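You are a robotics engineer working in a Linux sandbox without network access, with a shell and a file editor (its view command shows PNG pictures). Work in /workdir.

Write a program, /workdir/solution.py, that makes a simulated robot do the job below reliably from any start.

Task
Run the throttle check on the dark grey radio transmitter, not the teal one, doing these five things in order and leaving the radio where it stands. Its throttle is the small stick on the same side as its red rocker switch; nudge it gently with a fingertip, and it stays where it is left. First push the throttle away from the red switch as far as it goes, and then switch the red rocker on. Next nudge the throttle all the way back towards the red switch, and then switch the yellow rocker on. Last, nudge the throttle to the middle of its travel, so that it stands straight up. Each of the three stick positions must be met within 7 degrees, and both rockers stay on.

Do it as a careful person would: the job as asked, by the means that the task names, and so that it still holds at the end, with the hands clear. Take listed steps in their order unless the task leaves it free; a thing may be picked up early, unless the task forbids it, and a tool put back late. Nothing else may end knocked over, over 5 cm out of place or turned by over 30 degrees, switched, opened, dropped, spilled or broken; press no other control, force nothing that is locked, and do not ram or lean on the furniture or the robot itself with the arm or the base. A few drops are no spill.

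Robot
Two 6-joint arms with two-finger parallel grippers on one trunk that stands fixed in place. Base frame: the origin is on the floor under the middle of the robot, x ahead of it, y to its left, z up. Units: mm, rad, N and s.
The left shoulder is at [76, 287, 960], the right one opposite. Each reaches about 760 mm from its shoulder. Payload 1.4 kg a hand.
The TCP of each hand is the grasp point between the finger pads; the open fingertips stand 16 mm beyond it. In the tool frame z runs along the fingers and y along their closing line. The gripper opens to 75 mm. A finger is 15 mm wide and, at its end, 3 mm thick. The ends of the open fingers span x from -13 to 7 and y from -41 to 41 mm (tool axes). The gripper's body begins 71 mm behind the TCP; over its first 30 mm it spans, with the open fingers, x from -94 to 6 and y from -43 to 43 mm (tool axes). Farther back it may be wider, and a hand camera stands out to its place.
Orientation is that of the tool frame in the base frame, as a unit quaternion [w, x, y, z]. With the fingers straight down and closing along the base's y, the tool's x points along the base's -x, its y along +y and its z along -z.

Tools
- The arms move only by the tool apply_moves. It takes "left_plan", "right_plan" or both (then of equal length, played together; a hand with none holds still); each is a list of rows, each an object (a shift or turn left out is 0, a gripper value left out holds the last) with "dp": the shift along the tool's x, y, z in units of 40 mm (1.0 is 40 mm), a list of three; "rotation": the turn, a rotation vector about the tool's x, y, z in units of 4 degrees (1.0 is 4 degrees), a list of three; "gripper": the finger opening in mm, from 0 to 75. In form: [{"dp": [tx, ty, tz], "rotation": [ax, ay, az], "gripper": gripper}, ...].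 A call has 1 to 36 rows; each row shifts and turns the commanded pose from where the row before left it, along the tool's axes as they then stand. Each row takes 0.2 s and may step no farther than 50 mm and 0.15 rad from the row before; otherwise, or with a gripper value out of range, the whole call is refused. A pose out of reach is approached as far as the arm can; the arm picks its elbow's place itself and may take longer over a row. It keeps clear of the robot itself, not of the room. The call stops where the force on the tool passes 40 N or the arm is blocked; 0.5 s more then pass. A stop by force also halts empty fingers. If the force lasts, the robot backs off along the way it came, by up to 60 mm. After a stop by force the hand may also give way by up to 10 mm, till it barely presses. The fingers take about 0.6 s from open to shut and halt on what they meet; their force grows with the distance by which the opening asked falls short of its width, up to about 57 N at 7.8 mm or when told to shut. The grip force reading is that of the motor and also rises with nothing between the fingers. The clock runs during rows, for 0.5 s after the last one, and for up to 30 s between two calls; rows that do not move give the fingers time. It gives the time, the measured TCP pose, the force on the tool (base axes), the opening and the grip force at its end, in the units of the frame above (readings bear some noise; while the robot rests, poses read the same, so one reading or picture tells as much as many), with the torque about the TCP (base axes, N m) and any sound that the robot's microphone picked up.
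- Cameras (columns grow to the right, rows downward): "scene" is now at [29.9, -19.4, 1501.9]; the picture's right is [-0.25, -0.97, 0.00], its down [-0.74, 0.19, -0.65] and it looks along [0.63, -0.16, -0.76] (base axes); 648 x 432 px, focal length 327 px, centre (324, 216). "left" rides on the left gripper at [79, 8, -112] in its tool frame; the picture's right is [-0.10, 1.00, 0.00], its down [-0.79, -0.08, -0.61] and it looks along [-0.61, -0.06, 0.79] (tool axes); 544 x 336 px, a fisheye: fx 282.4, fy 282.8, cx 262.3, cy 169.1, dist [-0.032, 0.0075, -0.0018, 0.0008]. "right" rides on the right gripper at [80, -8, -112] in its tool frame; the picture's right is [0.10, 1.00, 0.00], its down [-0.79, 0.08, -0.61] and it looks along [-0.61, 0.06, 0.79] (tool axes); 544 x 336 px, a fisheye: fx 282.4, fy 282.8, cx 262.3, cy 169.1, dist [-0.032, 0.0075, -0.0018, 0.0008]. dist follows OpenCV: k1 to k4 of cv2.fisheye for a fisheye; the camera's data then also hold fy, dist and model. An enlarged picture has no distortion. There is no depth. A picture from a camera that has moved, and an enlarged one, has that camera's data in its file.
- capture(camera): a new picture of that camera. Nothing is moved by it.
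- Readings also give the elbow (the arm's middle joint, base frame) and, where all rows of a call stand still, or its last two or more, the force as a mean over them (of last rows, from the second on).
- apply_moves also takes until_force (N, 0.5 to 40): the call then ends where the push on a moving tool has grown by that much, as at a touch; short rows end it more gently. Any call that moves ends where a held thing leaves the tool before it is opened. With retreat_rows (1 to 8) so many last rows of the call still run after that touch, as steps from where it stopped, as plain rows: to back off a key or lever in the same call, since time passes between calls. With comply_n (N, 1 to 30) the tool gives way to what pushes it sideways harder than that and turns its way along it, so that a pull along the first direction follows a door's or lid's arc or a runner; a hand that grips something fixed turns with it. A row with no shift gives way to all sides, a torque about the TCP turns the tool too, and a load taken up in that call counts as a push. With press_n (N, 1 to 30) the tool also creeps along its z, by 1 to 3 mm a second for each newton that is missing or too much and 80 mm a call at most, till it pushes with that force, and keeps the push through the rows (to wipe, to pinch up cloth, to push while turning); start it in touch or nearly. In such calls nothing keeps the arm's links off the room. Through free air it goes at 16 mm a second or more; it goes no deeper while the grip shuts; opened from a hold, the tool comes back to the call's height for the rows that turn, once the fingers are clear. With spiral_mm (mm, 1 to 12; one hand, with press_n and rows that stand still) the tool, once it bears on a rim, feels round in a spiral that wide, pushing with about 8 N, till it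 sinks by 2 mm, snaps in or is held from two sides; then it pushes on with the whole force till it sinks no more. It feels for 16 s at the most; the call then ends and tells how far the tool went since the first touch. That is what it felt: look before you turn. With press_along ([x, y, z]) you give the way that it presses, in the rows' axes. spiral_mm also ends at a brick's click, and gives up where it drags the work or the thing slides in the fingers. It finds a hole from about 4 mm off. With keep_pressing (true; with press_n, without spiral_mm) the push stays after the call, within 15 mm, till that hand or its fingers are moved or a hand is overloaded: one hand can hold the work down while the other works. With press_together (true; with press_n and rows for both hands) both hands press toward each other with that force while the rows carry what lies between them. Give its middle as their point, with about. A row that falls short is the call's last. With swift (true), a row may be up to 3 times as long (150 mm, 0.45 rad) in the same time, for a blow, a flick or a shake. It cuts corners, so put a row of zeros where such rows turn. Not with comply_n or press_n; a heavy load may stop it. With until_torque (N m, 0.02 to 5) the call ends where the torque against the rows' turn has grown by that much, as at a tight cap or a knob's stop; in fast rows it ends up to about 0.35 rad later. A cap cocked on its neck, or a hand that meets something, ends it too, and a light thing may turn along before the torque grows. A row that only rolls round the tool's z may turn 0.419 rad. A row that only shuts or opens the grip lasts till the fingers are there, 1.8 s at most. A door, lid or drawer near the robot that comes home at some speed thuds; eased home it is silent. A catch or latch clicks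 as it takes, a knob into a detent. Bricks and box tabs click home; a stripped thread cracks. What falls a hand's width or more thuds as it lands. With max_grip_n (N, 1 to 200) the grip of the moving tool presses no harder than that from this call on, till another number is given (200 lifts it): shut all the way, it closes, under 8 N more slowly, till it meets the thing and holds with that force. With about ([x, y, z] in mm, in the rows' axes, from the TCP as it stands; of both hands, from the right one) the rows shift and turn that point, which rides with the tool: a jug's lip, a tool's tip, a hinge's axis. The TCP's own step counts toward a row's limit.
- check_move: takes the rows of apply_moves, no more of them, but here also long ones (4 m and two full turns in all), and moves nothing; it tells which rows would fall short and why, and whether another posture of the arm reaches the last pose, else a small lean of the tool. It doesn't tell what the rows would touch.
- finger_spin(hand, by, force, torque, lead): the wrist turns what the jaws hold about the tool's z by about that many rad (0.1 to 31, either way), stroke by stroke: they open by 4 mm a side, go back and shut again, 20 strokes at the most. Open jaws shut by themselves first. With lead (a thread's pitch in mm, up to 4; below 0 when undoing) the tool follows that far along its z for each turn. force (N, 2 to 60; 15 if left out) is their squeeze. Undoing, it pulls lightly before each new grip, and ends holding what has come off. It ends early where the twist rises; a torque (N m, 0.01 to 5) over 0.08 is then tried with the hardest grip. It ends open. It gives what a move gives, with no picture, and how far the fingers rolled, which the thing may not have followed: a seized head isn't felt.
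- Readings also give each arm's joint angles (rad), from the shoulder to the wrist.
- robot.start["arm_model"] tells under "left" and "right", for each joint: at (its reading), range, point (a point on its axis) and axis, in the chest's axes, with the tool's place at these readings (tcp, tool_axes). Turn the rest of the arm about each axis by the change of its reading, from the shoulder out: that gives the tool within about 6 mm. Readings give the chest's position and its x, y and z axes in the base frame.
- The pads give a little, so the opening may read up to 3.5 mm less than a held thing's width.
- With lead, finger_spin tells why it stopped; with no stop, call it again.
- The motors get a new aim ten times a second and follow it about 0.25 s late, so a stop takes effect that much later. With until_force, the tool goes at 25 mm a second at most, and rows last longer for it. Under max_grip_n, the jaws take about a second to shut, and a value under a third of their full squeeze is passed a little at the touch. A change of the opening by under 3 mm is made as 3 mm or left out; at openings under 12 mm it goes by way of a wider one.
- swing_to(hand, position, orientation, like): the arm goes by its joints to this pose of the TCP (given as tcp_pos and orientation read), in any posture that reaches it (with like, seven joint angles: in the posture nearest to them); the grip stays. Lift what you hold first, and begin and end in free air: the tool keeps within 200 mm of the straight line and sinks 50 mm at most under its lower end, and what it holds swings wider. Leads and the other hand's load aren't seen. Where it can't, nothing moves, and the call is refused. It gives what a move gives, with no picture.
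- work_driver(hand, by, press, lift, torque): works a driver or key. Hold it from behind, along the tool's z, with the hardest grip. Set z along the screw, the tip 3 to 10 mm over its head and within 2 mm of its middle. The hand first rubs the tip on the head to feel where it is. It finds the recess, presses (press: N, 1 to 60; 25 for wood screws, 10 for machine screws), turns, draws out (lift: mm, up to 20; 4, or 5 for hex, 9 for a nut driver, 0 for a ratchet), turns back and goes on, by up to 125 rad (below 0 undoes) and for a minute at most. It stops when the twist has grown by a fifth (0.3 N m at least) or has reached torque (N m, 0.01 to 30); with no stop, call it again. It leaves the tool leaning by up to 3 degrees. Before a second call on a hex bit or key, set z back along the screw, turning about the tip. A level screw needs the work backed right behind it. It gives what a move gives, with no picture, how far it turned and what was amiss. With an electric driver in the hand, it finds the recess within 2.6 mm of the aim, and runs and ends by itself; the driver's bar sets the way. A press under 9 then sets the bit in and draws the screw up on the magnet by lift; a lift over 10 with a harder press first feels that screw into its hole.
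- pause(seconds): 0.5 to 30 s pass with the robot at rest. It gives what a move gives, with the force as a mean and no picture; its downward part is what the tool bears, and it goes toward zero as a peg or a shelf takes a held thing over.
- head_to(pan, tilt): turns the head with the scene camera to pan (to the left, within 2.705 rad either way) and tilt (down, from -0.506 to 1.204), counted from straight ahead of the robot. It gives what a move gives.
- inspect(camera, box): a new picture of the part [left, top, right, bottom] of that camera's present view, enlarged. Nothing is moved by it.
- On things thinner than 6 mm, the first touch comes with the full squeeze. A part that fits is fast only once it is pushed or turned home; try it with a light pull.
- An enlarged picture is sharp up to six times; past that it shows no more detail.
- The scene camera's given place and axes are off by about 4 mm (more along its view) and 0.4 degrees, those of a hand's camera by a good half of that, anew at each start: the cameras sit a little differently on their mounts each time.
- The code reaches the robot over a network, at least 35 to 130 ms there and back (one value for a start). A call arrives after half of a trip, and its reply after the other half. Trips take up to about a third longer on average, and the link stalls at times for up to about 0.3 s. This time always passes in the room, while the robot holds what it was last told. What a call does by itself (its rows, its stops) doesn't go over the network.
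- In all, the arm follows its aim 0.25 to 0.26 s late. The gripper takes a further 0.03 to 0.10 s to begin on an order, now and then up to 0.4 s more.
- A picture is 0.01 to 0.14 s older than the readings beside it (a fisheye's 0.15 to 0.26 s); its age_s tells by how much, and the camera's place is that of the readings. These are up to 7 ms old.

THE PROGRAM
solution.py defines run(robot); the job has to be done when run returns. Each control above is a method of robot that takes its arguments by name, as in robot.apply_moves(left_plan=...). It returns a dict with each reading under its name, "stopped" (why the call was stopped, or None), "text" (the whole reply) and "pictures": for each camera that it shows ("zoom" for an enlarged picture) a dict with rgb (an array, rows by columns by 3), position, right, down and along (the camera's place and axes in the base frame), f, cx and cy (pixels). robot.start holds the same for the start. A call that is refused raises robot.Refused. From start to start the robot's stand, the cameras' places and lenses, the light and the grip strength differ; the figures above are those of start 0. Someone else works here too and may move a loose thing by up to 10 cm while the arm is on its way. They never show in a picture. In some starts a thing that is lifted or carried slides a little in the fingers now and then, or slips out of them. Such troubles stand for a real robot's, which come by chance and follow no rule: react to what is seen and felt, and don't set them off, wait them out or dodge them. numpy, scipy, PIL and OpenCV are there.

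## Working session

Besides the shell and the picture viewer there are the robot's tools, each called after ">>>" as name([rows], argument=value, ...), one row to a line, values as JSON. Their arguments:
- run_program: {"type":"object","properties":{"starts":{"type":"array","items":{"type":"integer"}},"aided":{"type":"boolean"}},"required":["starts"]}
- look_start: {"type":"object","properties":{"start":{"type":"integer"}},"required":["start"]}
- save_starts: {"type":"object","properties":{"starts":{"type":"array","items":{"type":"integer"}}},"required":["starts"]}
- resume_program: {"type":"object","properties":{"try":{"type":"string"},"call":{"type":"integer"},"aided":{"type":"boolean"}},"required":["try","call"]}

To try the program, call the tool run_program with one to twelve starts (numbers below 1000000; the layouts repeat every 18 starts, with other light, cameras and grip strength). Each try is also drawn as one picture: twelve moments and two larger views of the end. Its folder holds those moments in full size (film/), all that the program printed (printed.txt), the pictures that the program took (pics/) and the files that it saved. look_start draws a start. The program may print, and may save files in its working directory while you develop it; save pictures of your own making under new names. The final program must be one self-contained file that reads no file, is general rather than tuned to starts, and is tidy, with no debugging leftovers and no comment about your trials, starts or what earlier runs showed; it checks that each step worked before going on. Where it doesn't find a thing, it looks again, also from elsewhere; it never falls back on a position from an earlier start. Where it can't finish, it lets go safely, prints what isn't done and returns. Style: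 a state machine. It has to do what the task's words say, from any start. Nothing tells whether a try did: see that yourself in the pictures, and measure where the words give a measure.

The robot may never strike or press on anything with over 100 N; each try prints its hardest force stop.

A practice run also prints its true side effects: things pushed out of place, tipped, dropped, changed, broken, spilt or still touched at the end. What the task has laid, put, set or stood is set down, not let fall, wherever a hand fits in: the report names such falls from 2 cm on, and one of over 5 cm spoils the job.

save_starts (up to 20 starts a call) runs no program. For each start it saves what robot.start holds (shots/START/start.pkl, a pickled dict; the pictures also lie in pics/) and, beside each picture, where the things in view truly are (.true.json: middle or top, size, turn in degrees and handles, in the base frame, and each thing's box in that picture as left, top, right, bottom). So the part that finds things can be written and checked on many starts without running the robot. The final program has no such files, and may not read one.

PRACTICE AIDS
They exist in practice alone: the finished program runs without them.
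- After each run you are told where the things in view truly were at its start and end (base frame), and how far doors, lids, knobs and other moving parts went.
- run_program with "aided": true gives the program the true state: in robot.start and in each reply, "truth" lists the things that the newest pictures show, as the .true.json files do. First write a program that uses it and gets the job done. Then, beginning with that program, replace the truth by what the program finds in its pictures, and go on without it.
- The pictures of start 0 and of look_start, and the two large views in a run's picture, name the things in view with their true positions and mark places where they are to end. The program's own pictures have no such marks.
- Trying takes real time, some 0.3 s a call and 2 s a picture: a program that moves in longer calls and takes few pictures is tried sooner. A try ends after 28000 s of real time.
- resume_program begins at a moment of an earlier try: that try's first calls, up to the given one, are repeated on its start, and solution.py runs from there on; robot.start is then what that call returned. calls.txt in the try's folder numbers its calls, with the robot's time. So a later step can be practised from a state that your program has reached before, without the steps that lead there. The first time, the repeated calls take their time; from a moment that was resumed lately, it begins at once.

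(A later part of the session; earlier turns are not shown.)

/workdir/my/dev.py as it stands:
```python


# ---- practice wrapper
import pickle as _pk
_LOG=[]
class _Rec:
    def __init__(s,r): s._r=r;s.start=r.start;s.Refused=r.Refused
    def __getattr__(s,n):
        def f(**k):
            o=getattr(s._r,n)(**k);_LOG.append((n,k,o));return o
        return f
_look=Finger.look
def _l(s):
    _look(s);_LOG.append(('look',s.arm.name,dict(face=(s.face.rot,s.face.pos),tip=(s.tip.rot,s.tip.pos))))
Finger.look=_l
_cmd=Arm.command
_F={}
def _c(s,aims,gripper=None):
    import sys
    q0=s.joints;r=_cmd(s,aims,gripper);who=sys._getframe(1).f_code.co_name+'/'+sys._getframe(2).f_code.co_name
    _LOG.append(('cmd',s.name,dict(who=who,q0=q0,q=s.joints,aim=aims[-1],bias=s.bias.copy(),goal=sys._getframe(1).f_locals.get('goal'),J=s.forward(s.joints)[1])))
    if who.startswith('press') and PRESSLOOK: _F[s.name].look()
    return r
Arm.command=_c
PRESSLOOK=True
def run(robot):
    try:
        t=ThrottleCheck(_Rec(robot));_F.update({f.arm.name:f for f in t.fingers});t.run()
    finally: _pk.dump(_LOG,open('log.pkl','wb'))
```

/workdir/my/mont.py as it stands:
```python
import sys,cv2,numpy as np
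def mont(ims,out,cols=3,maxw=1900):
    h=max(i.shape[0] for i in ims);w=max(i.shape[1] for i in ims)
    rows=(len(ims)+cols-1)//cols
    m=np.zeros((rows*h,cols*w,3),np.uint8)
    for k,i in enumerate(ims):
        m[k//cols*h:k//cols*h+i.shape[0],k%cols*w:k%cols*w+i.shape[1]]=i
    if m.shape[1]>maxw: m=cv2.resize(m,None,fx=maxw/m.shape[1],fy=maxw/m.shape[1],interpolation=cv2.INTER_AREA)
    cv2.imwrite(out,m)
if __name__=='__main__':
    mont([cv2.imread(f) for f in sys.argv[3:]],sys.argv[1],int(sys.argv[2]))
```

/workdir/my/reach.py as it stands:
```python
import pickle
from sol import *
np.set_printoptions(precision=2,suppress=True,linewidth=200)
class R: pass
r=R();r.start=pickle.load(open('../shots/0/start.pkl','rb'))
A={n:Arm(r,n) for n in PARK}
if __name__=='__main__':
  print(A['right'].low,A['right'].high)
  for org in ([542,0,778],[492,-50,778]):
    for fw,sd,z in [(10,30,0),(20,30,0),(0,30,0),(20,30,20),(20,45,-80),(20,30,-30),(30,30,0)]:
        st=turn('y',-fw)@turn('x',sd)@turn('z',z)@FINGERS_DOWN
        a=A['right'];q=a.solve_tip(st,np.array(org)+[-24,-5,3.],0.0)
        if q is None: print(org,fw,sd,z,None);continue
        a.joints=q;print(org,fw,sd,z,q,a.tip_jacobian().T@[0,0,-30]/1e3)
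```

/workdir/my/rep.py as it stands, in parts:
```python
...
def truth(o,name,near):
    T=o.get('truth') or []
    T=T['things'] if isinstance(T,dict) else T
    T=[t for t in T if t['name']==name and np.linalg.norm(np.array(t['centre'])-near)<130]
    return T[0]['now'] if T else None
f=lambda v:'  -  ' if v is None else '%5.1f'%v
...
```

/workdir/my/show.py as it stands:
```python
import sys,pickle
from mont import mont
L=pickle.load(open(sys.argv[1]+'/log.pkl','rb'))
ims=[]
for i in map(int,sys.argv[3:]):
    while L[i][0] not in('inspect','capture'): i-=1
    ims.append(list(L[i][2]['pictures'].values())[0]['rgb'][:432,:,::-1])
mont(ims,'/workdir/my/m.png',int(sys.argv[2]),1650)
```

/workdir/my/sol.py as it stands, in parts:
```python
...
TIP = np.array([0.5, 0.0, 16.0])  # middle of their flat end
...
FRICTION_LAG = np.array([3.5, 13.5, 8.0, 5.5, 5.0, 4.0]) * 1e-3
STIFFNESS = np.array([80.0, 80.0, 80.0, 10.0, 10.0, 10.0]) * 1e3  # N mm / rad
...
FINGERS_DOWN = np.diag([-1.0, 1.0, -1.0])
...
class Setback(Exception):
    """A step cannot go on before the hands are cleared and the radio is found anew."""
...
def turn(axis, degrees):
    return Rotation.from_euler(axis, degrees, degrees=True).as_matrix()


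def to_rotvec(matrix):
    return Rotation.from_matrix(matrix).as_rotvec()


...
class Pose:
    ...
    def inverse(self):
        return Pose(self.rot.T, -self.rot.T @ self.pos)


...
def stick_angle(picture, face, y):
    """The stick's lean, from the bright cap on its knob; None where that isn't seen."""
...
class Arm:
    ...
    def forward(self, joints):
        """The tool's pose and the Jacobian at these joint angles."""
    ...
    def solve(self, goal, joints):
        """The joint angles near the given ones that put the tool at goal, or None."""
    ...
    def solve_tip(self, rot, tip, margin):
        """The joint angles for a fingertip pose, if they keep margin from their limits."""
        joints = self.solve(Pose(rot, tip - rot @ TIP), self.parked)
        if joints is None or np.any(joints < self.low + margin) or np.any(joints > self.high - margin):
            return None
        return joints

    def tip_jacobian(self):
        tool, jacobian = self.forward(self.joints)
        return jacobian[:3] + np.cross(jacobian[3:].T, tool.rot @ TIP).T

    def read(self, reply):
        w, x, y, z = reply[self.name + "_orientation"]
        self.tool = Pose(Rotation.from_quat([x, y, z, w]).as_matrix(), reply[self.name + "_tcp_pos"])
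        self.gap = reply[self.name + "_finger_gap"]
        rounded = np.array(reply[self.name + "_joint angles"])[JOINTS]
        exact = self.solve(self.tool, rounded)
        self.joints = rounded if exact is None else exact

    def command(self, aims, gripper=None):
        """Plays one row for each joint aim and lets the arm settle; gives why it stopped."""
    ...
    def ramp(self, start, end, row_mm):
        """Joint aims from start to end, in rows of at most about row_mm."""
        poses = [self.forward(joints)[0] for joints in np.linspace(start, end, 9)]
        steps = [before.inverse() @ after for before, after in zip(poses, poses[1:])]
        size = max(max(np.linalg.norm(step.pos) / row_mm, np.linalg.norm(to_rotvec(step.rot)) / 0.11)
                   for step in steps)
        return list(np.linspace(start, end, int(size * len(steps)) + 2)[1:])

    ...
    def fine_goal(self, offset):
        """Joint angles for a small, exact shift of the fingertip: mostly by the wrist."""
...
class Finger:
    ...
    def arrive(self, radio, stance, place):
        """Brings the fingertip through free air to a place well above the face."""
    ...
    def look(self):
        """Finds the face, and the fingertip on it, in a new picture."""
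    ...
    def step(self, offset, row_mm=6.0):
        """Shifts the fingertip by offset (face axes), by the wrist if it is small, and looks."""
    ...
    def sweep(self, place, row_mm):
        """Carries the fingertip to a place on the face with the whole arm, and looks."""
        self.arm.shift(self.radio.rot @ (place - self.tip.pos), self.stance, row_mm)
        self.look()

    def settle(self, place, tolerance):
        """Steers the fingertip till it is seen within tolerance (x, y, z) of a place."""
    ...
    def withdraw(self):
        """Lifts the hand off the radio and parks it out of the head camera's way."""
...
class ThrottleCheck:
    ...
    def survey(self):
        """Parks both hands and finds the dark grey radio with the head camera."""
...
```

View /workdir/my/m.png

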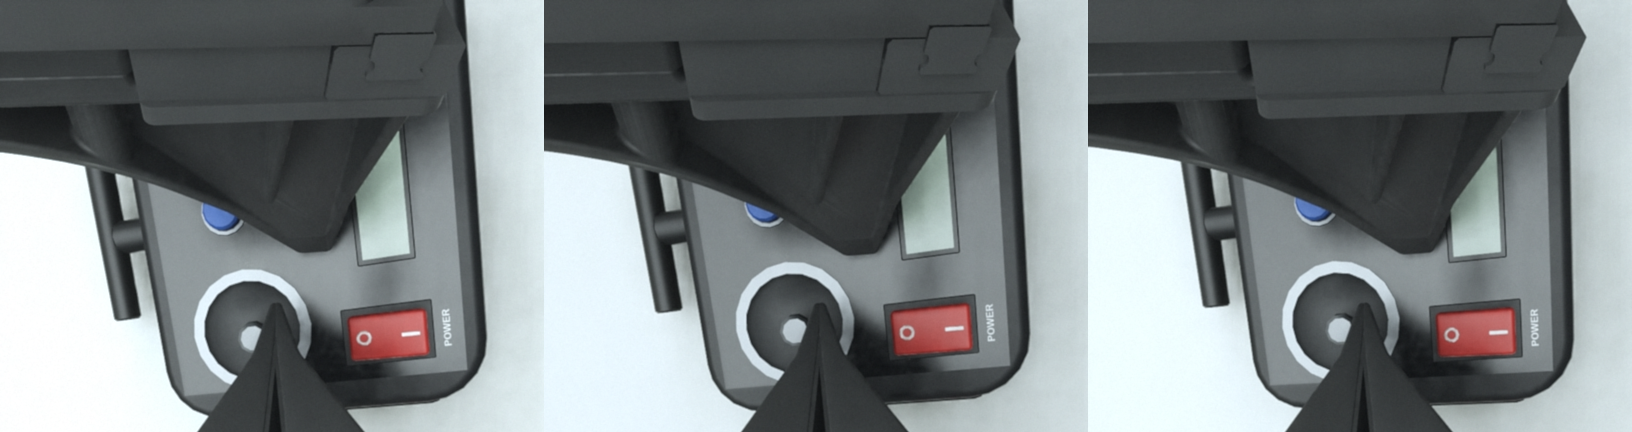

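```bash
cd /workdir; cat > my/exp.py <<'E'
def _exp(t):
    t.survey();L,R=t.fingers
    V=lambda *x:np.array(x,float)
    a=R.arm;b=L.arm;L.half=1
    def plant(st,p):
        R.arrive(t.radio,st,V(p[0],p[1]-5,58))
        R.settle(V(*p,20),(3,3,4));R.settle(V(*p,9),(2,2,2.5))
        travel=a.fine_goal(V(0,0,-(R.tip.pos[2]-2.5)))-a.joints
        base=a.joints+travel+a.bias
        a.command(a.ramp(a.aim,base+np.sign(travel)*FRICTION_LAG,4));return base,a.tip_jacobian()
    base,Jt=plant(t.radio.rot@turn('y',-28)@turn('x',33)@FINGERS_DOWN,(-28,18))
    def hold(F,C=0):
        bend=Jt.T@[C,0,-F]/STIFFNESS
        return base+bend+np.clip(bend,-FRICTION_LAG,FRICTION_LAG)
    a.command(a.ramp(a.aim,hold(26),12))
    def both(ends):
        n=max(len(m.ramp(m.aim,e,5)) for m,e in ends.items());plans={}
        for m,e in ends.items():
            poses=[m.forward(q)[0] for q in [*np.linspace(m.aim,e,n+1),e]]
            steps=[p.inverse()@q for p,q in zip(poses,poses[1:])]
            plans[m.name+'_plan']=[{"dp":(s.pos/40).tolist(),"rotation":(np.degrees(to_rotvec(s.rot))/4).tolist()} for s in steps]
        r=t.robot.apply_moves(**plans)
        for m,e in ends.items(): m.read(r);m.aim=m.joints.copy() if r['stopped'] else e
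        if r['stopped']: raise Setback(r['stopped'])
    def push(d,F):
        J=b.tip_jacobian();dq=np.zeros(6);idx=[1,3,4]
        dq[idx]=np.linalg.solve(J[:,idx],d)
        both({b:b.joints+dq+b.bias+np.sign(dq)*FRICTION_LAG+J.T@[F,0,0]/STIFFNESS,a:hold(26,-.85*F)});L.look()
    def stroke(way,x,z):
        L.settle(V(x,41,44),(2,2.5,4));L.sweep(V(x,41,z+6),5);L.settle(V(x,41,z),(3,2.5,2.))
        F=0;o=L.face.pos
        for i in range(30):
            p=L.tip.pos;e=V(0,41,z)-p
            push([way*3,.5*e[1],.5*e[2]],way*F)
            s=stick_angle(L.picture,L.face,45)
            if F>7: print('%.0f:%.1f'%(F,s or 99),end=' ')
            F=max(0,F+0.55*(3-way*(L.tip.pos[0]-p[0])))
            if s and way*s>22 or F>27 or np.linalg.norm(L.face.pos-o)>14+F/2: break
        print(L.tip.pos.round(),(L.face.pos-o).round())
        push([0,0,0],0)
        L.step(V(-way*5,0,0));L.sweep(L.tip.pos+[-way*3,0,25],8)
    try:
        L.arrive(t.radio,t.radio.rot@turn('y',-8)@turn('x',-35)@turn('z',80)@FINGERS_DOWN,V(0,60,58))
        stroke(-1,9,21.)
    except Setback as e: print(e)
    L.withdraw();a.command(a.ramp(a.aim,a.joints+a.bias,15));R.withdraw()
    if t.radio.pos[1]<-30:
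        base,Jt=plant(t.radio.rot@turn('y',-50)@turn('x',10)@FINGERS_DOWN,(-28,0))
        for N in range(18,34,2):
            s=a.command(a.ramp(a.aim,hold(N),12))
            if s: print(N,s[:60]);break
            d=a.tool.inverse()@a.forward(a.aim)[0]
            print(N,((a.aim-a.joints)*1e3).round(),np.linalg.norm(d.pos).round(),np.linalg.norm(to_rotvec(d.rot)).round(2))
        a.command(a.ramp(a.aim,a.joints+a.bias,15));R.withdraw()
ThrottleCheck.run=_exp
E
cat my/sol.py my/dev.py my/exp.py > solution.py
```

```text
(no output)
```

>>> run_program(starts=[0,1,2], aided=true)

```text
start 0: the program ran to its end; ended at 90 s after 78 calls; force stops 0; side effects: none; picture: runs/013_start0/film.png
truly, at the start (base frame, mm): radio throttle stick middle [535.0, 45.0, 800.0], turned to -13.0 degrees (shut -26.0, open 26.0); radio power switch middle [492.0, 52.0, 783.0], turned to -7.0 degrees (shut -7.0, open 7.0); radio arm switch middle [492.0, -52.0, 783.0], turned to -7.0 degrees (shut -7.0, open 7.0); radio power switch middle [492.0, -248.0, 783.0], turned to -7.0 degrees (shut -7.0, open 7.0); radio roll stick middle [542.0, -45.0, 801.0], turned to 0.0 degrees (shut -26.0, open 26.0); radio throttle stick middle [529.0, -255.0, 797.0], turned to -26.0 degrees (shut -26.0, open 26.0); battery pack middle [470.0, 200.0, 759.0], turned 0.0 degrees; radio transmitter middle [533.0, 0.0, 759.0], turned -90.0 degrees; radio arm switch middle [492.0, -352.0, 783.0], turned to -7.0 degrees (shut -7.0, open 7.0); radio transmitter middle [533.0, -300.0, 759.0], turned -90.0 degrees; radio roll stick middle [542.0, -345.0, 801.0], turned to 0.0 degrees (shut -26.0, open 26.0); sign stand middle [473.0, 400.0, 781.0], turned -90.0 degrees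; battery pack middle [610.0, 200.0, 762.0], turned -6.0 degrees
truly, at the end (base frame, mm): radio throttle stick middle [528.0, 45.0, 797.0], turned to -26.0 degrees (shut -26.0, open 26.0); radio power switch middle [492.0, 52.0, 783.0], turned to -7.0 degrees (shut -7.0, open 7.0); radio arm switch middle [492.0, -52.0, 783.0], turned to -7.0 degrees (shut -7.0, open 7.0); radio power switch middle [492.0, -248.0, 783.0], turned to -7.0 degrees (shut -7.0, open 7.0); radio arm switch middle [492.0, -352.0, 783.0], turned to -7.0 degrees (shut -7.0, open 7.0); sign stand middle [473.0, 400.0, 781.0], turned -90.0 degrees; battery pack middle [470.0, 200.0, 759.0], turned 0.0 degrees; radio throttle stick middle [529.0, -255.0, 797.0], turned to -26.0 degrees (shut -26.0, open 26.0); radio roll stick middle [542.0, -345.0, 801.0], turned to 0.0 degrees (shut -26.0, open 26.0); radio transmitter middle [533.0, -300.0, 759.0], turned -90.0 degrees; radio roll stick middle [542.0, -45.0, 801.0], turned to 0.0 degrees (shut -26.0, open 26.0); battery pack middle [610.0, 200.0, 762.0], turned -6.0 degrees
truly, parts that move: radio throttle stick turns from -26 (shut) to 26 (open) degrees: -13 at the start, -26 to -13 on the way, -26 at the end; radio power switch turns from -7 (shut) to 7 (open) degrees: -7 at the start, -7 to -7 on the way, -7 at the end; radio arm switch turns from -7 (shut) to 7 (open) degrees: -7 at the start, -7 to -7 on the way, -7 at the end; radio power switch turns from -7 (shut) to 7 (open) degrees: -7 at the start, -7 to -7 on the way, -7 at the end; radio roll stick turns from -26 (shut) to 26 (open) degrees: 0 at the start, 0 to 0 on the way, 0 at the end; radio throttle stick turns from -26 (shut) to 26 (open) degrees: -26 at the start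, -26 to -26 on the way, -26 at the end; radio arm switch turns from -7 (shut) to 7 (open) degrees: -7 at the start, -7 to -7 on the way, -7 at the end; radio roll stick turns from -26 (shut) to 26 (open) degrees: 0 at the start, 0 to 0 on the way, 0 at the end
8:-13.6 10:-13.6 12:-13.6 13:-13.8 15:-13.8 17:-13.8 18:-14.0 20:-14.2 21:-19.0 22:-24.4 [-7. 42. 21.] [-11.  -6.  -3.]

start 1: the program crashed; ended at 82 s after 74 calls; force stops 0; side effects: none; picture: runs/013_start1/film.png
truly, at the start (base frame, mm): radio throttle stick middle [485.0, -5.0, 800.0], turned to -13.0 degrees (shut -26.0, open 26.0); radio power switch middle [442.0, 2.0, 783.0], turned to -7.0 degrees (shut -7.0, open 7.0); radio arm switch middle [442.0, -102.0, 783.0], turned to -7.0 degrees (shut -7.0, open 7.0); radio roll stick middle [492.0, -95.0, 801.0], turned to 0.0 degrees (shut -26.0, open 26.0); radio power switch middle [442.0, -298.0, 783.0], turned to -7.0 degrees (shut -7.0, open 7.0); battery pack middle [420.0, 150.0, 759.0], turned 0.0 degrees; radio bind button middle [496.0, -50.0, 781.0], slid to -0.0 (shut 0.0, open 3.0); radio transmitter middle [483.0, -50.0, 759.0], turned -90.0 degrees; radio throttle stick middle [479.0, -305.0, 797.0], turned to -26.0 degrees (shut -26.0, open 26.0); radio bind button middle [496.0, -350.0, 781.0], slid to -0.0 (shut 0.0, open 3.0); radio transmitter middle [483.0, -350.0, 759.0], turned -90.0 degrees; radio arm switch middle [442.0, -402.0, 783.0], turned to -7.0 degrees (shut -7.0, open 7.0); radio roll stick middle [492.0, -395.0, 801.0], turned to 0.0 degrees (shut -26.0, open 26.0); sign stand middle [423.0, 350.0, 781.0], turned -90.0 degrees; battery pack middle [560.0, 150.0, 762.0], turned -6.0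 degrees
truly, at the end (base frame, mm): radio throttle stick middle [469.0, -27.0, 797.0], turned to -26.0 degrees (shut -26.0, open 26.0); radio power switch middle [433.0, -33.0, 783.0], turned to -7.0 degrees (shut -7.0, open 7.0); radio arm switch middle [467.0, -131.0, 783.0], turned to -7.0 degrees (shut -7.0, open 7.0); radio bind button middle [501.0, -64.0, 781.0], slid to -0.0 (shut 0.0, open 3.0); radio transmitter middle [488.0, -68.0, 759.0], turned -71.0 degrees; radio roll stick middle [512.0, -108.0, 801.0], turned to -0.1 degrees (shut -26.0, open 26.0); battery pack middle [420.0, 150.0, 759.0], turned 0.0 degrees; radio power switch middle [442.0, -298.0, 783.0], turned to -7.0 degrees (shut -7.0, open 7.0); radio throttle stick middle [479.0, -305.0, 797.0], turned to -26.0 degrees (shut -26.0, open 26.0); battery pack middle [560.0, 150.0, 762.0], turned -6.0 degrees; radio transmitter middle [483.0, -350.0, 759.0], turned -90.0 degrees; quadcopter nose left motor middle [741.0, -121.0, 766.0], turned to 0.0 degrees (shut 0.0, open 360.0); sign stand middle [423.0, 350.0, 781.0], turned -90.0 degrees; quadcopter nose right motor middle [740.0, 22.0, 766.0], turned to 0.0 degrees (shut 0.0, open 360.0); quadcopter bind button middle [778.0, -54.0, 790.0], slid to -0.0 (shut 0.0, open 3.0); radio roll stick middle [492.0, -395.0, 801.0], turned to 0.0 degrees (shut -26.0, open 26.0)
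truly, parts that move: radio throttle stick turns from -26 (shut) to 26 (open) degrees: -13 at the start, -13.3 to -13 on the way, -13.3 at the end; radio power switch turns from -7 (shut) to 7 (open) degrees: -7 at the start, -7 to -7 on the way, -7 at the end; radio arm switch turns from -7 (shut) to 7 (open) degrees: -7 at the start, -7 to -7 on the way, -7 at the end; radio roll stick turns from -26 (shut) to 26 (open) degrees: 0 at the start, 0 to 0 on the way, 0 at the end; radio power switch turns from -7 (shut) to 7 (open) degrees: -7 at the start, -7 to -7 on the way, -7 at the end; radio bind button slides from 0 (shut) to 3 (open) mm: -0 at the start, -0 to -0 on the way, -0 at the end; radio throttle stick turns from -26 (shut) to 26 (open) degrees: -26 at the start, -26 to -26 on the way, -26 at the end; radio arm switch turns from -7 (shut) to 7 (open) degrees: -7 at the start, -7 to -7 on the way, -7 at the end
8:-13.6 9:-13.6 11:-13.8 12:-14.2 14:-14.6 15:-14.6 17:-14.6 18:-14.8 20:-15.0 the radio has been moved
Traceback (most recent call last):
  File "solution.py", line 856, in run
    t=ThrottleCheck(_Rec(robot));_F.update({f.arm.name:f for f in t.fingers});t.run()
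                                                                              ~~~~~^^
  File "solution.py", line 905, in _exp
    base,Jt=plant(t.radio.rot@turn('y',-50)@turn('x',10)@FINGERS_DOWN,(-28,0))
            ~~~~~^^^^^^^^^^^^^^^^^^^^^^^^^^^^^^^^^^^^^^^^^^^^^^^^^^^^^^^^^^^^^
  File "solution.py", line 863, in plant
    R.arrive(t.radio,st,V(p[0],p[1]-5,58))
    ~~~~~~~~^^^^^^^^^^^^^^^^^^^^^^^^^^^^^^
  File "solution.py", line 541, in arrive
    self.look()
    ~~~~~~~~~^^
  File "solution.py", line 842, in _l
    _look(s);_LOG.append(('look',s.arm.name,dict(face=(s.face.rot,s.face.pos),tip=(s.tip.rot,s.tip.pos))))
    ~~~~~^^^
  File "solution.py", line 558, in look
    raise Setback("the radio has been moved")
<run_path>.Setback: the radio has been moved

start 2: the program ran to its end; ended at 76 s after 63 calls; force stops 0; side effects: none; picture: runs/013_start2/film.png
truly, at the start (base frame, mm): radio power switch middle [442.0, 52.0, 783.0], turned to -7.0 degrees (shut -7.0, open 7.0); radio arm switch middle [442.0, -52.0, 783.0], turned to -7.0 degrees (shut -7.0, open 7.0); battery pack middle [420.0, 200.0, 759.0], turned 0.0 degrees; radio power switch middle [442.0, -248.0, 783.0], turned to -7.0 degrees (shut -7.0, open 7.0); radio throttle stick middle [479.0, -255.0, 797.0], turned to -26.0 degrees (shut -26.0, open 26.0); radio roll stick middle [492.0, -45.0, 801.0], turned to 0.0 degrees (shut -26.0, open 26.0); radio transmitter middle [483.0, 0.0, 759.0], turned -90.0 degrees; radio arm switch middle [442.0, -352.0, 783.0], turned to -7.0 degrees (shut -7.0, open 7.0); radio bind button middle [496.0, -300.0, 781.0], slid to -0.0 (shut 0.0, open 3.0); radio transmitter middle [483.0, -300.0, 759.0], turned -90.0 degrees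; radio roll stick middle [492.0, -345.0, 801.0], turned to 0.0 degrees (shut -26.0, open 26.0); battery pack middle [560.0, 200.0, 762.0], turned -6.0 degrees; sign stand middle [423.0, 400.0, 781.0], turned -90.0 degrees
truly, at the end (base frame, mm): radio throttle stick middle [479.0, 45.0, 798.0], turned to -25.3 degrees (shut -26.0, open 26.0); radio power switch middle [442.0, 52.0, 783.0], turned to -7.0 degrees (shut -7.0, open 7.0); radio arm switch middle [442.0, -52.0, 783.0], turned to -7.0 degrees (shut -7.0, open 7.0); radio power switch middle [442.0, -248.0, 783.0], turned to -7.0 degrees (shut -7.0, open 7.0); radio arm switch middle [442.0, -352.0, 783.0], turned to -7.0 degrees (shut -7.0, open 7.0); radio throttle stick middle [479.0, -255.0, 797.0], turned to -26.0 degrees (shut -26.0, open 26.0); sign stand middle [423.0, 400.0, 781.0], turned -90.0 degrees; battery pack middle [420.0, 200.0, 759.0], turned 0.0 degrees; radio roll stick middle [492.0, -345.0, 801.0], turned to 0.0 degrees (shut -26.0, open 26.0); radio transmitter middle [483.0, -300.0, 759.0], turned -90.0 degrees; radio bind button middle [496.0, -300.0, 781.0], slid to -0.0 (shut 0.0, open 3.0); radio roll stick middle [492.0, -45.0, 801.0], turned to 0.3 degrees (shut -26.0, open 26.0); battery pack middle [560.0, 200.0, 762.0], turned -6.0 degrees; video goggles middle [627.0, 359.0, 789.0], turned -80.0 degrees; radio transmitter middle [483.0, 0.0, 759.0], turned -90.0 degrees; radio bind button middle [496.0, 0.0, 781.0], slid to -0.0 (shut 0.0, open 3.0)
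truly, parts that move: radio power switch turns from -7 (shut) to 7 (open) degrees: -7 at the start, -7 to -7 on the way, -7 at the end; radio arm switch turns from -7 (shut) to 7 (open) degrees: -7 at the start, -7 to -7 on the way, -7 at the end; radio power switch turns from -7 (shut) to 7 (open) degrees: -7 at the start, -7 to -7 on the way, -7 at the end; radio throttle stick turns from -26 (shut) to 26 (open) degrees: -26 at the start, -26 to -26 on the way, -26 at the end; radio roll stick turns from -26 (shut) to 26 (open) degrees: 0 at the start, 0 to 0.3 on the way, 0.3 at the end; radio arm switch turns from -7 (shut) to 7 (open) degrees: -7 at the start, -7 to -7 on the way, -7 at the end; radio bind button slides from 0 (shut) to 3 (open) mm: -0 at the start, -0 to -0 on the way, -0 at the end; radio roll stick turns from -26 (shut) to 26 (open) degrees: 0 at the start, 0 to 0 on the way, 0 at the end
8:-13.6 10:-14.0 11:-21.2 11:-24.0 [-5. 42. 20.] [-5. -3.  1.]
```

```bash
cd /workdir/my; cat > two.py <<'E'
import sys,pickle
from rep import *
L=pickle.load(open(sys.argv[1]+'/log.pkl','rb'));a,b=int(sys.argv[2]),int(sys.argv[3])
for i,(n,k,o) in enumerate(L):
    if n=='inspect': pic=o
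    if n=='apply_moves': mv=o
    if n=='look' and a<=i<=b:
        T=[t for t in pic.get('truth') or [] if t['name']=='radio transmitter' and abs(t['centre'][1]-o['face'][1][1])<130]
        print(i,k[0],o['tip'][1],f(truth(pic,'radio throttle stick',o['face'][1])),f(truth(pic,'radio roll stick',o['face'][1])),np.round(mv['left_force']),np.round(mv['right_force']),[(t['centre'],t['yaw'],t['tilt']) for t in T[:1]])
E
python two.py ../runs/013_start0 95 130; echo; python two.py ../runs/013_start1 92 140;echo; python two.py ../runs/013_start2 15 32; python - <<'E'
import pickle,numpy as np
L=pickle.load(open('/workdir/runs/013_start1/log.pkl','rb'))
for i,(n,k,o) in enumerate(L):
    if n=='apply_moves' and i>98: print(i,list(k),o['stopped'],o['left_force'],o['right_force'],o['left_tcp_pos'],o['right_tcp_pos'],[(t['centre'],t['yaw'],t['tilt']) for t in o['truth'] if t['name']=='radio transmitter' and t['centre'][1]>-200])
E
python show.py ../runs/013_start1 3 101 104 107
```

```text
96 l [-0.8 41.6 22. ] -13.5   0.0 [16. -1.  1.] [-11.   0.  27.] [([533.0, 0.0, 759.0], -90.0, 0)]
99 l [-0.9 41.6 22. ] -13.6   0.0 [16.  0.  1.] [-15.  -1.  27.] [([533.0, 0.0, 759.0], -90.0, 0)]
102 l [-1.  41.6 22. ] -13.9   0.0 [16.  1.  1.] [-17.  -1.  28.] [([533.0, 0.0, 759.0], -90.0, 0)]
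105 l [-3.2 41.6 21.8] -18.4   0.0 [18.  1.  2.] [-14.   1.  28.] [([533.0, 0.0, 759.0], -90.0, 0)]
108 l [-6.6 41.5 21.2] -25.7   0.0 [15.  1.  1.] [-15.   1.  26.] [([533.0, 0.0, 759.0], -90.0, 0)]
111 l [-6.2 40.8 21.3] -25.9   0.0 [-0.  1. -0.] [-1. -0. 26.] [([533.0, 0.0, 759.0], -90.0, 0)]
115 l [-3.8 40.5 18.9] -26.0   0.0 [ 1.  1. -1.] [-1. -1. 25.] [([533.0, 0.0, 759.0], -90.0, 0)]
119 l [-2.3 39.8 42.9] -26.0   0.0 [ 0.  0. -2.] [-1. -0. 25.] [([533.0, 0.0, 759.0], -90.0, 0)]

93 l [-0.7 41.2 19.9] -14.3  -0.0 [15. -1. -2.] [-10.   3.  26.] [([480.0, -48.0, 759.0], -87.0, 0)]
96 l [-1.1 41.5 21.3] -14.3  -0.0 [18. -1. -2.] [-10.   0.  26.] [([480.0, -48.0, 759.0], -87.0, 0)]
99 l [-1.2 41.5 21.5] -14.4  -0.0 [15.  1.  1.] [-12.   1.  26.] [([480.0, -48.0, 759.0], -87.0, 0)]
102 l [-1.3 41.5 21.5] -14.5  -0.0 [15.  2.  2.] [-11.   2.  26.] [([480.0, -48.0, 759.0], -87.0, 0)]
105 l [-1.5 41.4 21.5] -14.8  -0.0 [20.  1.  2.] [-14.  -0.  26.] [([480.0, -48.0, 759.0], -87.0, 0)]

18 r [-33.9   6.8  48.8] -13.0   0.0 [ 2. -1.  1.] [-0. -0.  1.] [([483.0, 0.0, 759.0], -90.0, 0)]
22 r [-27.3  17.1  19.8] -13.0   0.0 [ 2. -2.  2.] [ 0.  0. -0.] [([483.0, 0.0, 759.0], -90.0, 0)]
26 r [-27.5  17.7   8.5] -13.0   0.0 [ 2. -0.  1.] [4. 1. 0.] [([483.0, 0.0, 759.0], -90.0, 0)]
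100 ['left_plan', 'right_plan'] None [15.3, 2.1, 1.5] [-10.9, 1.5, 26.2] [476.7, 1.0, 804.4] [456.1, -35.3, 794.8] [([480.0, -48.0, 759.0], -87.0, 0)]
103 ['left_plan', 'right_plan'] None [19.9, 1.2, 2.1] [-14.3, -0.2, 26.2] [475.5, 1.0, 804.2] [456.6, -35.5, 795.1] [([480.0, -48.0, 759.0], -87.0, 0)]
106 ['left_plan', 'right_plan'] None [15.4, 4.0, 5.9] [-11.4, -4.1, 28.7] [445.3, -4.7, 808.9] [484.9, -47.2, 797.1] [([465.0, -57.0, 759.0], -74.0, 0)]
108 ['left_plan'] None [0.9, -0.6, -1.4] [-6.4, 0.7, 16.0] [439.8, -7.0, 847.3] [521.4, -65.5, 799.7] [([500.0, -75.0, 759.0], -74.0, 0)]
110 ['left_plan'] None [0.0, -1.3, -2.5] [-6.4, 1.6, 15.0] [258.9, 298.7, 1018.3] [521.5, -65.5, 799.7] [([500.0, -75.0, 759.0], -74.0, 0)]
112 ['right_plan'] None [0.3, -2.0, -1.9] [1.0, -1.0, 0.5] [259.0, 298.7, 1018.4] [501.1, -48.9, 804.7] [([489.0, -68.0, 759.0], -71.0, 0)]
114 ['right_plan'] None [0.3, -1.2, -1.6] [0.0, 0.0, -1.6] [259.1, 298.7, 1018.5] [505.2, -50.5, 846.4] [([488.0, -68.0, 759.0], -71.0, 0)]
116 ['right_plan'] None [-0.6, -1.1, -1.8] [1.4, 0.0, 1.7] [259.2, 298.8, 1018.6] [258.4, -299.7, 1019.3] [([488.0, -68.0, 759.0], -71.0, 0)]
118 ['right_plan'] None [-0.2, -0.3, -1.1] [-0.5, -2.0, 1.4] [259.3, 298.9, 1018.8] [448.7, -50.6, 842.1] [([488.0, -68.0, 759.0], -71.0, 0)]
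```

View /workdir/my/m.png

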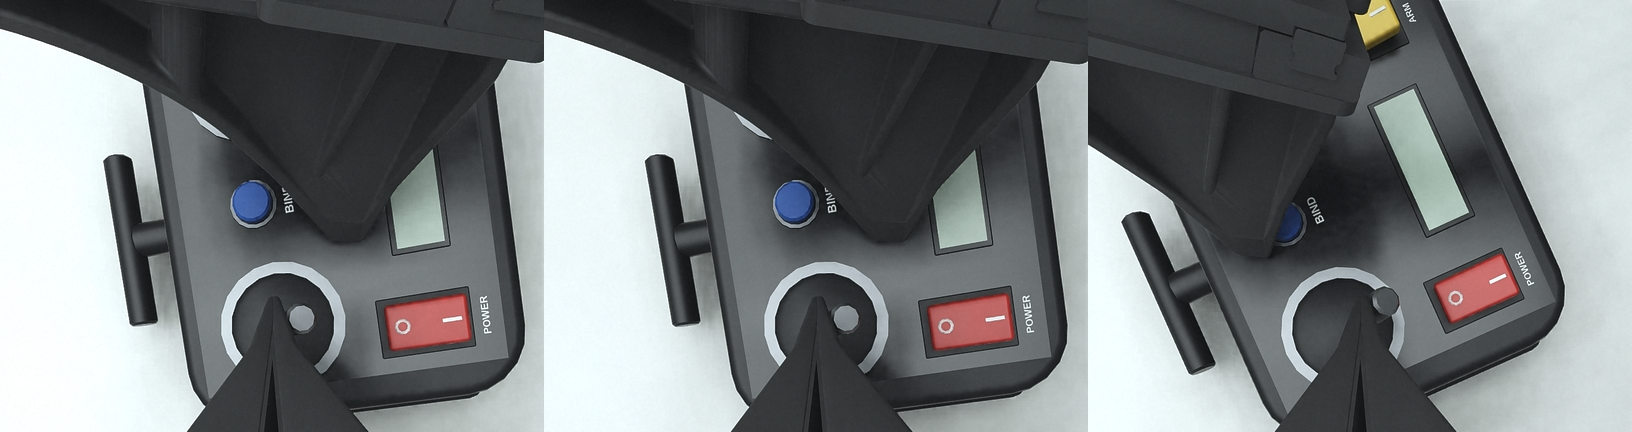

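```bash
cd /workdir/my; cat > r2.py <<'E'
from reach import *
def err(a,q,aim):
    d=a.forward(q)[0].inverse()@a.forward(aim)[0];return ((aim-q)*1e3).round().astype(int),int(np.linalg.norm(d.pos)),np.linalg.norm(to_rotvec(d.rot)).round(2)
L=pickle.load(open('../runs/011_start0/log.pkl','rb'));c=L[120][2];print('ok',err(A['right'],c['q'],c['aim']),'blocked',err(A['right'],c['q'],L[130][2]['aim']))
def st(side,fw,sd,sk): return turn('y',-fw)@turn('x',-side*sd)@turn('z',side*(90+sk))@FINGERS_DOWN
def row(name,side,fw,sd,sk,p,F):
    a=A[name];out=[]
    for org in ([542,0,778],[492,-50,778],[492,0,778]):
        qs=[a.solve_tip(st(side,fw,sd,sk),np.array(org)+p+[0,0,z],-.5) for z in (0,50-p[2])]
        if qs[0] is None: out.append('none');continue
        a.joints=q=qs[0];aim=q+a.tip_jacobian().T@F/STIFFNESS
        out.append('el %.2f/%s j4 %.2f j6 %.2f'%(q[2],'-' if qs[1] is None else '%.2f'%qs[1][2],aim[3],q[5])+(' %s %d %s'%err(a,q,aim) if org[0]>500 else ''))
    print(name[0],fw,sd,sk,' | '.join(out))
V=lambda *x:np.array(x,float)
row('left',1,8,35,-10,V(-5,41,21),V(-22,0,0))
print('away holder')
for fw,sd,sk in [(-7,25,0),(-7,30,0),(-7,35,0),(-2,30,10),(-12,30,-10)]: row('left',1,fw,sd,sk,V(14,58,0),V(-22,0,-16))
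print('away pusher')
for fw,sd,sk in [(25,20,0),(30,20,0),(40,20,0),(40,10,0),(30,20,-10)]: row('right',-1,fw,sd,sk,V(12,46,24),V(27,0,-8))
print('back holder')
for fw,sd,sk in [(10,25,0),(18,25,0),(18,20,-8),(18,20,8)]: row('right',-1,fw,sd,sk,V(-57,32,-5),V(24,0,-18))
print('back pusher')
for fw,sd,sk in [(0,35,-10),(-5,35,-10),(-5,40,-5),(-10,40,0)]: row('left',1,fw,sd,sk,V(30,41,18),V(-26,0,4))
E
python r2.py
```

```text
ok (array([ 35, 176, 136, 400,  73, -55]), 216, np.float64(0.7)) blocked (array([ 43, 180, 144, 442,  48, -53]), 227, np.float64(0.76))
l 8 35 -10 el 1.33/1.31 j4 0.96 j6 1.69 [  71   43   83  415 -156  -94] 132 0.53 | el 1.58/1.56 j4 0.74 j6 1.84 | el 1.66/1.63 j4 0.78 j6 1.72
away holder
l -7 25 0 el 0.53/- j4 1.75 j6 1.83 [ 67 152 116 484 116 -89] 180 0.75 | el 1.06/0.99 j4 1.44 j6 1.97 | el 1.17/1.11 j4 1.42 j6 1.86
l -7 30 0 el 0.66/0.55 j4 1.63 j6 1.82 [ 67 152 119 467 144 -89] 182 0.73 | el 1.14/1.09 j4 1.34 j6 1.96 | el 1.22/1.17 j4 1.34 j6 1.85
l -7 35 0 el 0.74/0.68 j4 1.53 j6 1.81 [ 67 152 120 447 169 -89] 183 0.71 | el 1.20/1.16 j4 1.24 j6 1.96 | el 1.26/1.23 j4 1.26 j6 1.83
l -2 30 10 el 1.00/0.94 j4 1.42 j6 2.00 [ 67 152 134 512 106 -87] 202 0.78 | el 1.34/1.29 j4 1.19 j6 2.15 | el 1.41/1.37 j4 1.20 j6 2.03
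l -12 30 -10 none | el 0.88/0.81 j4 1.50 j6 1.78 | el 0.99/0.93 j4 1.49 j6 1.66
away pusher
r 25 20 0 el 1.37/1.34 j4 -0.05 j6 2.04 [-117   12  -57 -364  346   94] 175 0.62 | el 1.79/1.77 j4 -0.26 j6 2.00 | el 1.65/1.63 j4 -0.17 j6 2.08
r 30 20 0 el 1.48/1.46 j4 -0.16 j6 2.02 [-117   12  -57 -326  345   86] 169 0.6 | el 1.88/1.86 j4 -0.36 j6 1.99 | el 1.74/1.72 j4 -0.27 j6 2.07
r 40 20 0 el 1.66/1.65 j4 -0.37 j6 1.98 [-117   13  -57 -244  337   69] 154 0.54 | el 2.03/2.02 j4 -0.57 j6 1.95 | el 1.90/1.88 j4 -0.47 j6 2.03
r 40 10 0 el 1.59/1.57 j4 -0.24 j6 2.04 [-117   15  -53 -272  286   69] 148 0.52 | el 1.97/1.96 j4 -0.44 j6 2.02 | el 1.81/1.80 j4 -0.32 j6 2.09
r 30 20 -10 el 1.44/1.41 j4 -0.15 j6 1.84 [-117   12  -57 -342  349   80] 172 0.61 | el 1.84/1.82 j4 -0.35 j6 1.81 | el 1.71/1.68 j4 -0.26 j6 1.89
back holder
r 10 25 0 el 1.56/1.51 j4 0.09 j6 2.08 [-100   66  -25 -263  406   91] 139 0.53 | el 1.93/1.89 j4 -0.10 j6 2.03 | el 1.82/1.77 j4 -0.02 j6 2.14
r 18 25 0 el 1.71/1.68 j4 -0.05 j6 2.07 [-100   67  -24 -191  403   77] 131 0.5 | el 2.07/2.03 j4 -0.24 j6 2.03 | el 1.95/1.91 j4 -0.16 j6 2.13
r 18 20 -8 el 1.64/1.59 j4 0.02 j6 1.95 [-100   68  -22 -229  383   71] 131 0.5 | el 2.01/1.96 j4 -0.17 j6 1.90 | el 1.88/1.83 j4 -0.08 j6 2.00
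r 18 20 8 el 1.70/1.66 j4 0.01 j6 2.24 [-100   68  -21 -198  371   81] 126 0.48 | el 2.06/2.02 j4 -0.18 j6 2.20 | el 1.93/1.89 j4 -0.09 j6 2.30
back pusher
l 0 35 -10 el 0.70/0.64 j4 1.50 j6 1.67 [  84   25   62  486 -182 -112] 129 0.56 | el 1.15/1.13 j4 1.16 j6 1.81 | el 1.24/1.21 j4 1.20 j6 1.70
l -5 35 -10 none | el 1.00/0.97 j4 1.33 j6 1.81 | el 1.09/1.06 j4 1.37 j6 1.69
l -5 40 -5 el 0.53/0.46 j4 1.60 j6 1.75 [  84   25   54  460 -150 -116] 115 0.5 | el 1.11/1.09 j4 1.18 j6 1.90 | el 1.18/1.15 j4 1.25 j6 1.77
l -10 40 0 none | el 1.00/0.97 j4 1.32 j6 1.99 | el 1.07/1.05 j4 1.39 j6 1.86
```

```bash
cd /workdir; cp my/exp.py my/exp13.py; cat > my/exp.py <<'E'
def _exp(t):
    t.survey();L,R=t.fingers
    V=lambda *x:np.array(x,float)
    for f,st in ((R,turn('y',-60)@turn('z',-80)),(L,turn('y',10)@turn('x',-40)@turn('z',80))):
        a=f.arm;p=(-69,0) if f is R else (-28,0)
        f.arrive(t.radio,t.radio.rot@st@FINGERS_DOWN,V(*p,58))
        f.settle(V(*p,20),(3,3,4));f.settle(V(*p,9),(2,2,2.5))
        base=a.solve_tip(f.stance,a.tool(TIP)-V(0,0,f.tip.pos[2]-2.5),0)+a.bias
        a.command(a.ramp(a.aim,base,4));Jt=a.tip_jacobian()
        for N in (18,20,22,24,26,28,30,32,34):
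            s=a.command(a.ramp(a.aim,base+Jt.T@[0,0,-N]/STIFFNESS,12))
            if s: print(N,s[:70]);break
            d=a.tool.inverse()@a.forward(a.aim)[0]
            if N>20: print(N,((a.aim-a.joints)*1e3).round(),np.linalg.norm(d.pos).round(),np.linalg.norm(to_rotvec(d.rot)).round(2),_LOG[-2][2][a.name+'_force'])
        a.command(a.ramp(a.aim,a.joints+a.bias,15));f.withdraw();break
ThrottleCheck.run=_exp
E
cat my/sol.py my/dev.py my/exp.py > solution.py
```

```text
(no output)
```

>>> run_program(starts=[1], aided=true)

```text
start 1: the program ran to its end; ended at 43 s after 31 calls; force stops 0; side effects: none; picture: runs/014_start1/film.png
truly, at the start (base frame, mm): radio throttle stick middle [485.0, -5.0, 800.0], turned to -13.0 degrees (shut -26.0, open 26.0); radio power switch middle [442.0, 2.0, 783.0], turned to -7.0 degrees (shut -7.0, open 7.0); radio arm switch middle [442.0, -102.0, 783.0], turned to -7.0 degrees (shut -7.0, open 7.0); radio roll stick middle [492.0, -95.0, 801.0], turned to 0.0 degrees (shut -26.0, open 26.0); radio power switch middle [442.0, -298.0, 783.0], turned to -7.0 degrees (shut -7.0, open 7.0); battery pack middle [420.0, 150.0, 759.0], turned 0.0 degrees; radio bind button middle [496.0, -50.0, 781.0], slid to -0.0 (shut 0.0, open 3.0); radio transmitter middle [483.0, -50.0, 759.0], turned -90.0 degrees; radio throttle stick middle [479.0, -305.0, 797.0], turned to -26.0 degrees (shut -26.0, open 26.0); radio bind button middle [496.0, -350.0, 781.0], slid to -0.0 (shut 0.0, open 3.0); radio transmitter middle [483.0, -350.0, 759.0], turned -90.0 degrees; radio arm switch middle [442.0, -402.0, 783.0], turned to -7.0 degrees (shut -7.0, open 7.0); radio roll stick middle [492.0, -395.0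, 801.0], turned to 0.0 degrees (shut -26.0, open 26.0); sign stand middle [423.0, 350.0, 781.0], turned -90.0 degrees; battery pack middle [560.0, 150.0, 762.0], turned -6.0 degrees
truly, at the end (base frame, mm): radio throttle stick middle [485.0, -5.0, 800.0], turned to -13.0 degrees (shut -26.0, open 26.0); radio power switch middle [442.0, 2.0, 783.0], turned to -7.0 degrees (shut -7.0, open 7.0); radio arm switch middle [442.0, -102.0, 783.0], turned to -7.0 degrees (shut -7.0, open 7.0); radio power switch middle [442.0, -298.0, 783.0], turned to -7.0 degrees (shut -7.0, open 7.0); radio throttle stick middle [479.0, -305.0, 797.0], turned to -26.0 degrees (shut -26.0, open 26.0); radio arm switch middle [442.0, -402.0, 783.0], turned to -7.0 degrees (shut -7.0, open 7.0); sign stand middle [423.0, 350.0, 781.0], turned -90.0 degrees; radio roll stick middle [492.0, -395.0, 801.0], turned to 0.0 degrees (shut -26.0, open 26.0); radio bind button middle [496.0, -350.0, 781.0], slid to -0.0 (shut 0.0, open 3.0); radio transmitter middle [483.0, -350.0, 759.0], turned -90.0 degrees; battery pack middle [420.0, 150.0, 759.0], turned 0.0 degrees; radio roll stick middle [492.0, -95.0, 801.0], turned to -0.0 degrees (shut -26.0, open 26.0); radio bind button middle [496.0, -50.0, 781.0], slid to -0.0 (shut 0.0, open 3.0); radio transmitter middle [483.0, -50.0, 759.0], turned -90.0 degrees; battery pack middle [560.0, 150.0, 762.0], turned -6.0 degrees; video goggles middle [627.0, 309.0, 789.0], turned -80.0 degrees
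truly, parts that move: radio throttle stick turns from -26 (shut) to 26 (open) degrees: -13 at the start, -13 to -13 on the way, -13 at the end; radio power switch turns from -7 (shut) to 7 (open) degrees: -7 at the start, -7 to -7 on the way, -7 at the end; radio arm switch turns from -7 (shut) to 7 (open) degrees: -7 at the start, -7 to -7 on the way, -7 at the end; radio roll stick turns from -26 (shut) to 26 (open) degrees: 0 at the start, 0 to 0 on the way, -0 at the end; radio power switch turns from -7 (shut) to 7 (open) degrees: -7 at the start, -7 to -7 on the way, -7 at the end; radio bind button slides from 0 (shut) to 3 (open) mm: -0 at the start, -0 to -0 on the way, -0 at the end; radio throttle stick turns from -26 (shut) to 26 (open) degrees: -26 at the start, -26 to -26 on the way, -26 at the end; radio arm switch turns from -7 (shut) to 7 (open) degrees: -7 at the start, -7 to -7 on the way, -7 at the end
22 [ -6. 103.  71. 396. -78. -85.] 168.0 0.63 [-0.4, 0.4, 19.3]
24 [ -6. 105.  76. 435. -79. -88.] 181.0 0.67 [1.2, 1.9, 19.0]
26 stopped in row 3 (right hand): the arm was blocked (hand on something
```

```bash
cd /workdir; sed -i "s/((R,turn('y',-60)@turn('z',-80))/((R,turn('y',0)@turn('x',60))/; s/p=(-69,0) if/p=(-28,-66) if/; s/for N in (18,20,22,24,26,28,30,32,34)/for N in (18,24,26,28,30,32,34,36)/" my/exp.py
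sed -i "s/f.settle(V(\*p,20),(3,3,4));/f.settle(V(*p,22),(3,3,4));/" my/exp.py
cat my/sol.py my/dev.py my/exp.py > solution.py
```

```text
(no output)
```

>>> run_program(starts=[1], aided=true)

```text
start 1: the program crashed; ended at 20 s after 23 calls; force stops 0; side effects: none; picture: runs/015_start1/film.png
truly, at the start (base frame, mm): radio throttle stick middle [485.0, -5.0, 800.0], turned to -13.0 degrees (shut -26.0, open 26.0); radio power switch middle [442.0, 2.0, 783.0], turned to -7.0 degrees (shut -7.0, open 7.0); radio arm switch middle [442.0, -102.0, 783.0], turned to -7.0 degrees (shut -7.0, open 7.0); radio roll stick middle [492.0, -95.0, 801.0], turned to 0.0 degrees (shut -26.0, open 26.0); radio power switch middle [442.0, -298.0, 783.0], turned to -7.0 degrees (shut -7.0, open 7.0); battery pack middle [420.0, 150.0, 759.0], turned 0.0 degrees; radio bind button middle [496.0, -50.0, 781.0], slid to -0.0 (shut 0.0, open 3.0); radio transmitter middle [483.0, -50.0, 759.0], turned -90.0 degrees; radio throttle stick middle [479.0, -305.0, 797.0], turned to -26.0 degrees (shut -26.0, open 26.0); radio bind button middle [496.0, -350.0, 781.0], slid to -0.0 (shut 0.0, open 3.0); radio transmitter middle [483.0, -350.0, 759.0], turned -90.0 degrees; radio arm switch middle [442.0, -402.0, 783.0], turned to -7.0 degrees (shut -7.0, open 7.0); radio roll stick middle [492.0, -395.0, 801.0], turned to 0.0 degrees (shut -26.0, open 26.0); sign stand middle [423.0, 350.0, 781.0], turned -90.0 degrees; battery pack middle [560.0, 150.0, 762.0], turned -6.0 degrees
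truly, at the end (base frame, mm): radio throttle stick middle [485.0, -5.0, 800.0], turned to -13.0 degrees (shut -26.0, open 26.0); radio power switch middle [442.0, 2.0, 783.0], turned to -7.0 degrees (shut -7.0, open 7.0); radio arm switch middle [442.0, -102.0, 783.0], turned to -7.0 degrees (shut -7.0, open 7.0); radio power switch middle [442.0, -298.0, 783.0], turned to -7.0 degrees (shut -7.0, open 7.0); radio throttle stick middle [479.0, -305.0, 797.0], turned to -26.0 degrees (shut -26.0, open 26.0); radio arm switch middle [442.0, -402.0, 783.0], turned to -7.0 degrees (shut -7.0, open 7.0); sign stand middle [423.0, 350.0, 781.0], turned -90.0 degrees; radio roll stick middle [492.0, -395.0, 801.0], turned to 0.0 degrees (shut -26.0, open 26.0); radio bind button middle [496.0, -350.0, 781.0], slid to -0.0 (shut 0.0, open 3.0); radio transmitter middle [483.0, -350.0, 759.0], turned -90.0 degrees; battery pack middle [420.0, 150.0, 759.0], turned 0.0 degrees; radio transmitter middle [483.0, -50.0, 759.0], turned -90.0 degrees; battery pack middle [560.0, 150.0, 762.0], turned -6.0 degrees; video goggles middle [627.0, 309.0, 789.0], turned -80.0 degrees
truly, parts that move: radio throttle stick turns from -26 (shut) to 26 (open) degrees: -13 at the start, -13 to -13 on the way, -13 at the end; radio power switch turns from -7 (shut) to 7 (open) degrees: -7 at the start, -7 to -7 on the way, -7 at the end; radio arm switch turns from -7 (shut) to 7 (open) degrees: -7 at the start, -7 to -7 on the way, -7 at the end; radio roll stick turns from -26 (shut) to 26 (open) degrees: 0 at the start, 0 to 0 on the way, 0 at the end; radio power switch turns from -7 (shut) to 7 (open) degrees: -7 at the start, -7 to -7 on the way, -7 at the end; radio bind button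 slides from 0 (shut) to 3 (open) mm: -0 at the start, -0 to -0 on the way, -0 at the end; radio throttle stick turns from -26 (shut) to 26 (open) degrees: -26 at the start, -26 to -26 on the way, -26 at the end; radio arm switch turns from -7 (shut) to 7 (open) degrees: -7 at the start, -7 to -7 on the way, -7 at the end
Traceback (most recent call last):
  File "solution.py", line 856, in run
    t=ThrottleCheck(_Rec(robot));_F.update({f.arm.name:f for f in t.fingers});t.run()
                                                                              ~~~~~^^
  File "solution.py", line 863, in _exp
    f.arrive(t.radio,t.radio.rot@st@FINGERS_DOWN,V(*p,58))
    ~~~~~~~~^^^^^^^^^^^^^^^^^^^^^^^^^^^^^^^^^^^^^^^^^^^^^^
  File "solution.py", line 537, in arrive
    self.calibrate(goal)
    ~~~~~~~~~~~~~~^^^^^^
  File "solution.py", line 530, in calibrate
    raise Setback(f"the {self.arm.name} fingertips are not clearly seen")
<run_path>.Setback: the right fingertips are not clearly seen
```

```bash
cd /workdir/my; python show.py ../runs/015_start1 4 7 13 16 22; cd ..; sed -i "s/^        f.arrive(t.radio,t.radio.rot@st/        f.calibrate(a.solve_tip(turn('y',-20)@turn('x',25)@turn('z',-80)@FINGERS_DOWN,t.radio(V(-24,-75,58)),0));f.arrive(t.radio,t.radio.rot@st/" my/exp.py; cat my/sol.py my/dev.py my/exp.py > solution.py
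```

```text
(no output)
```

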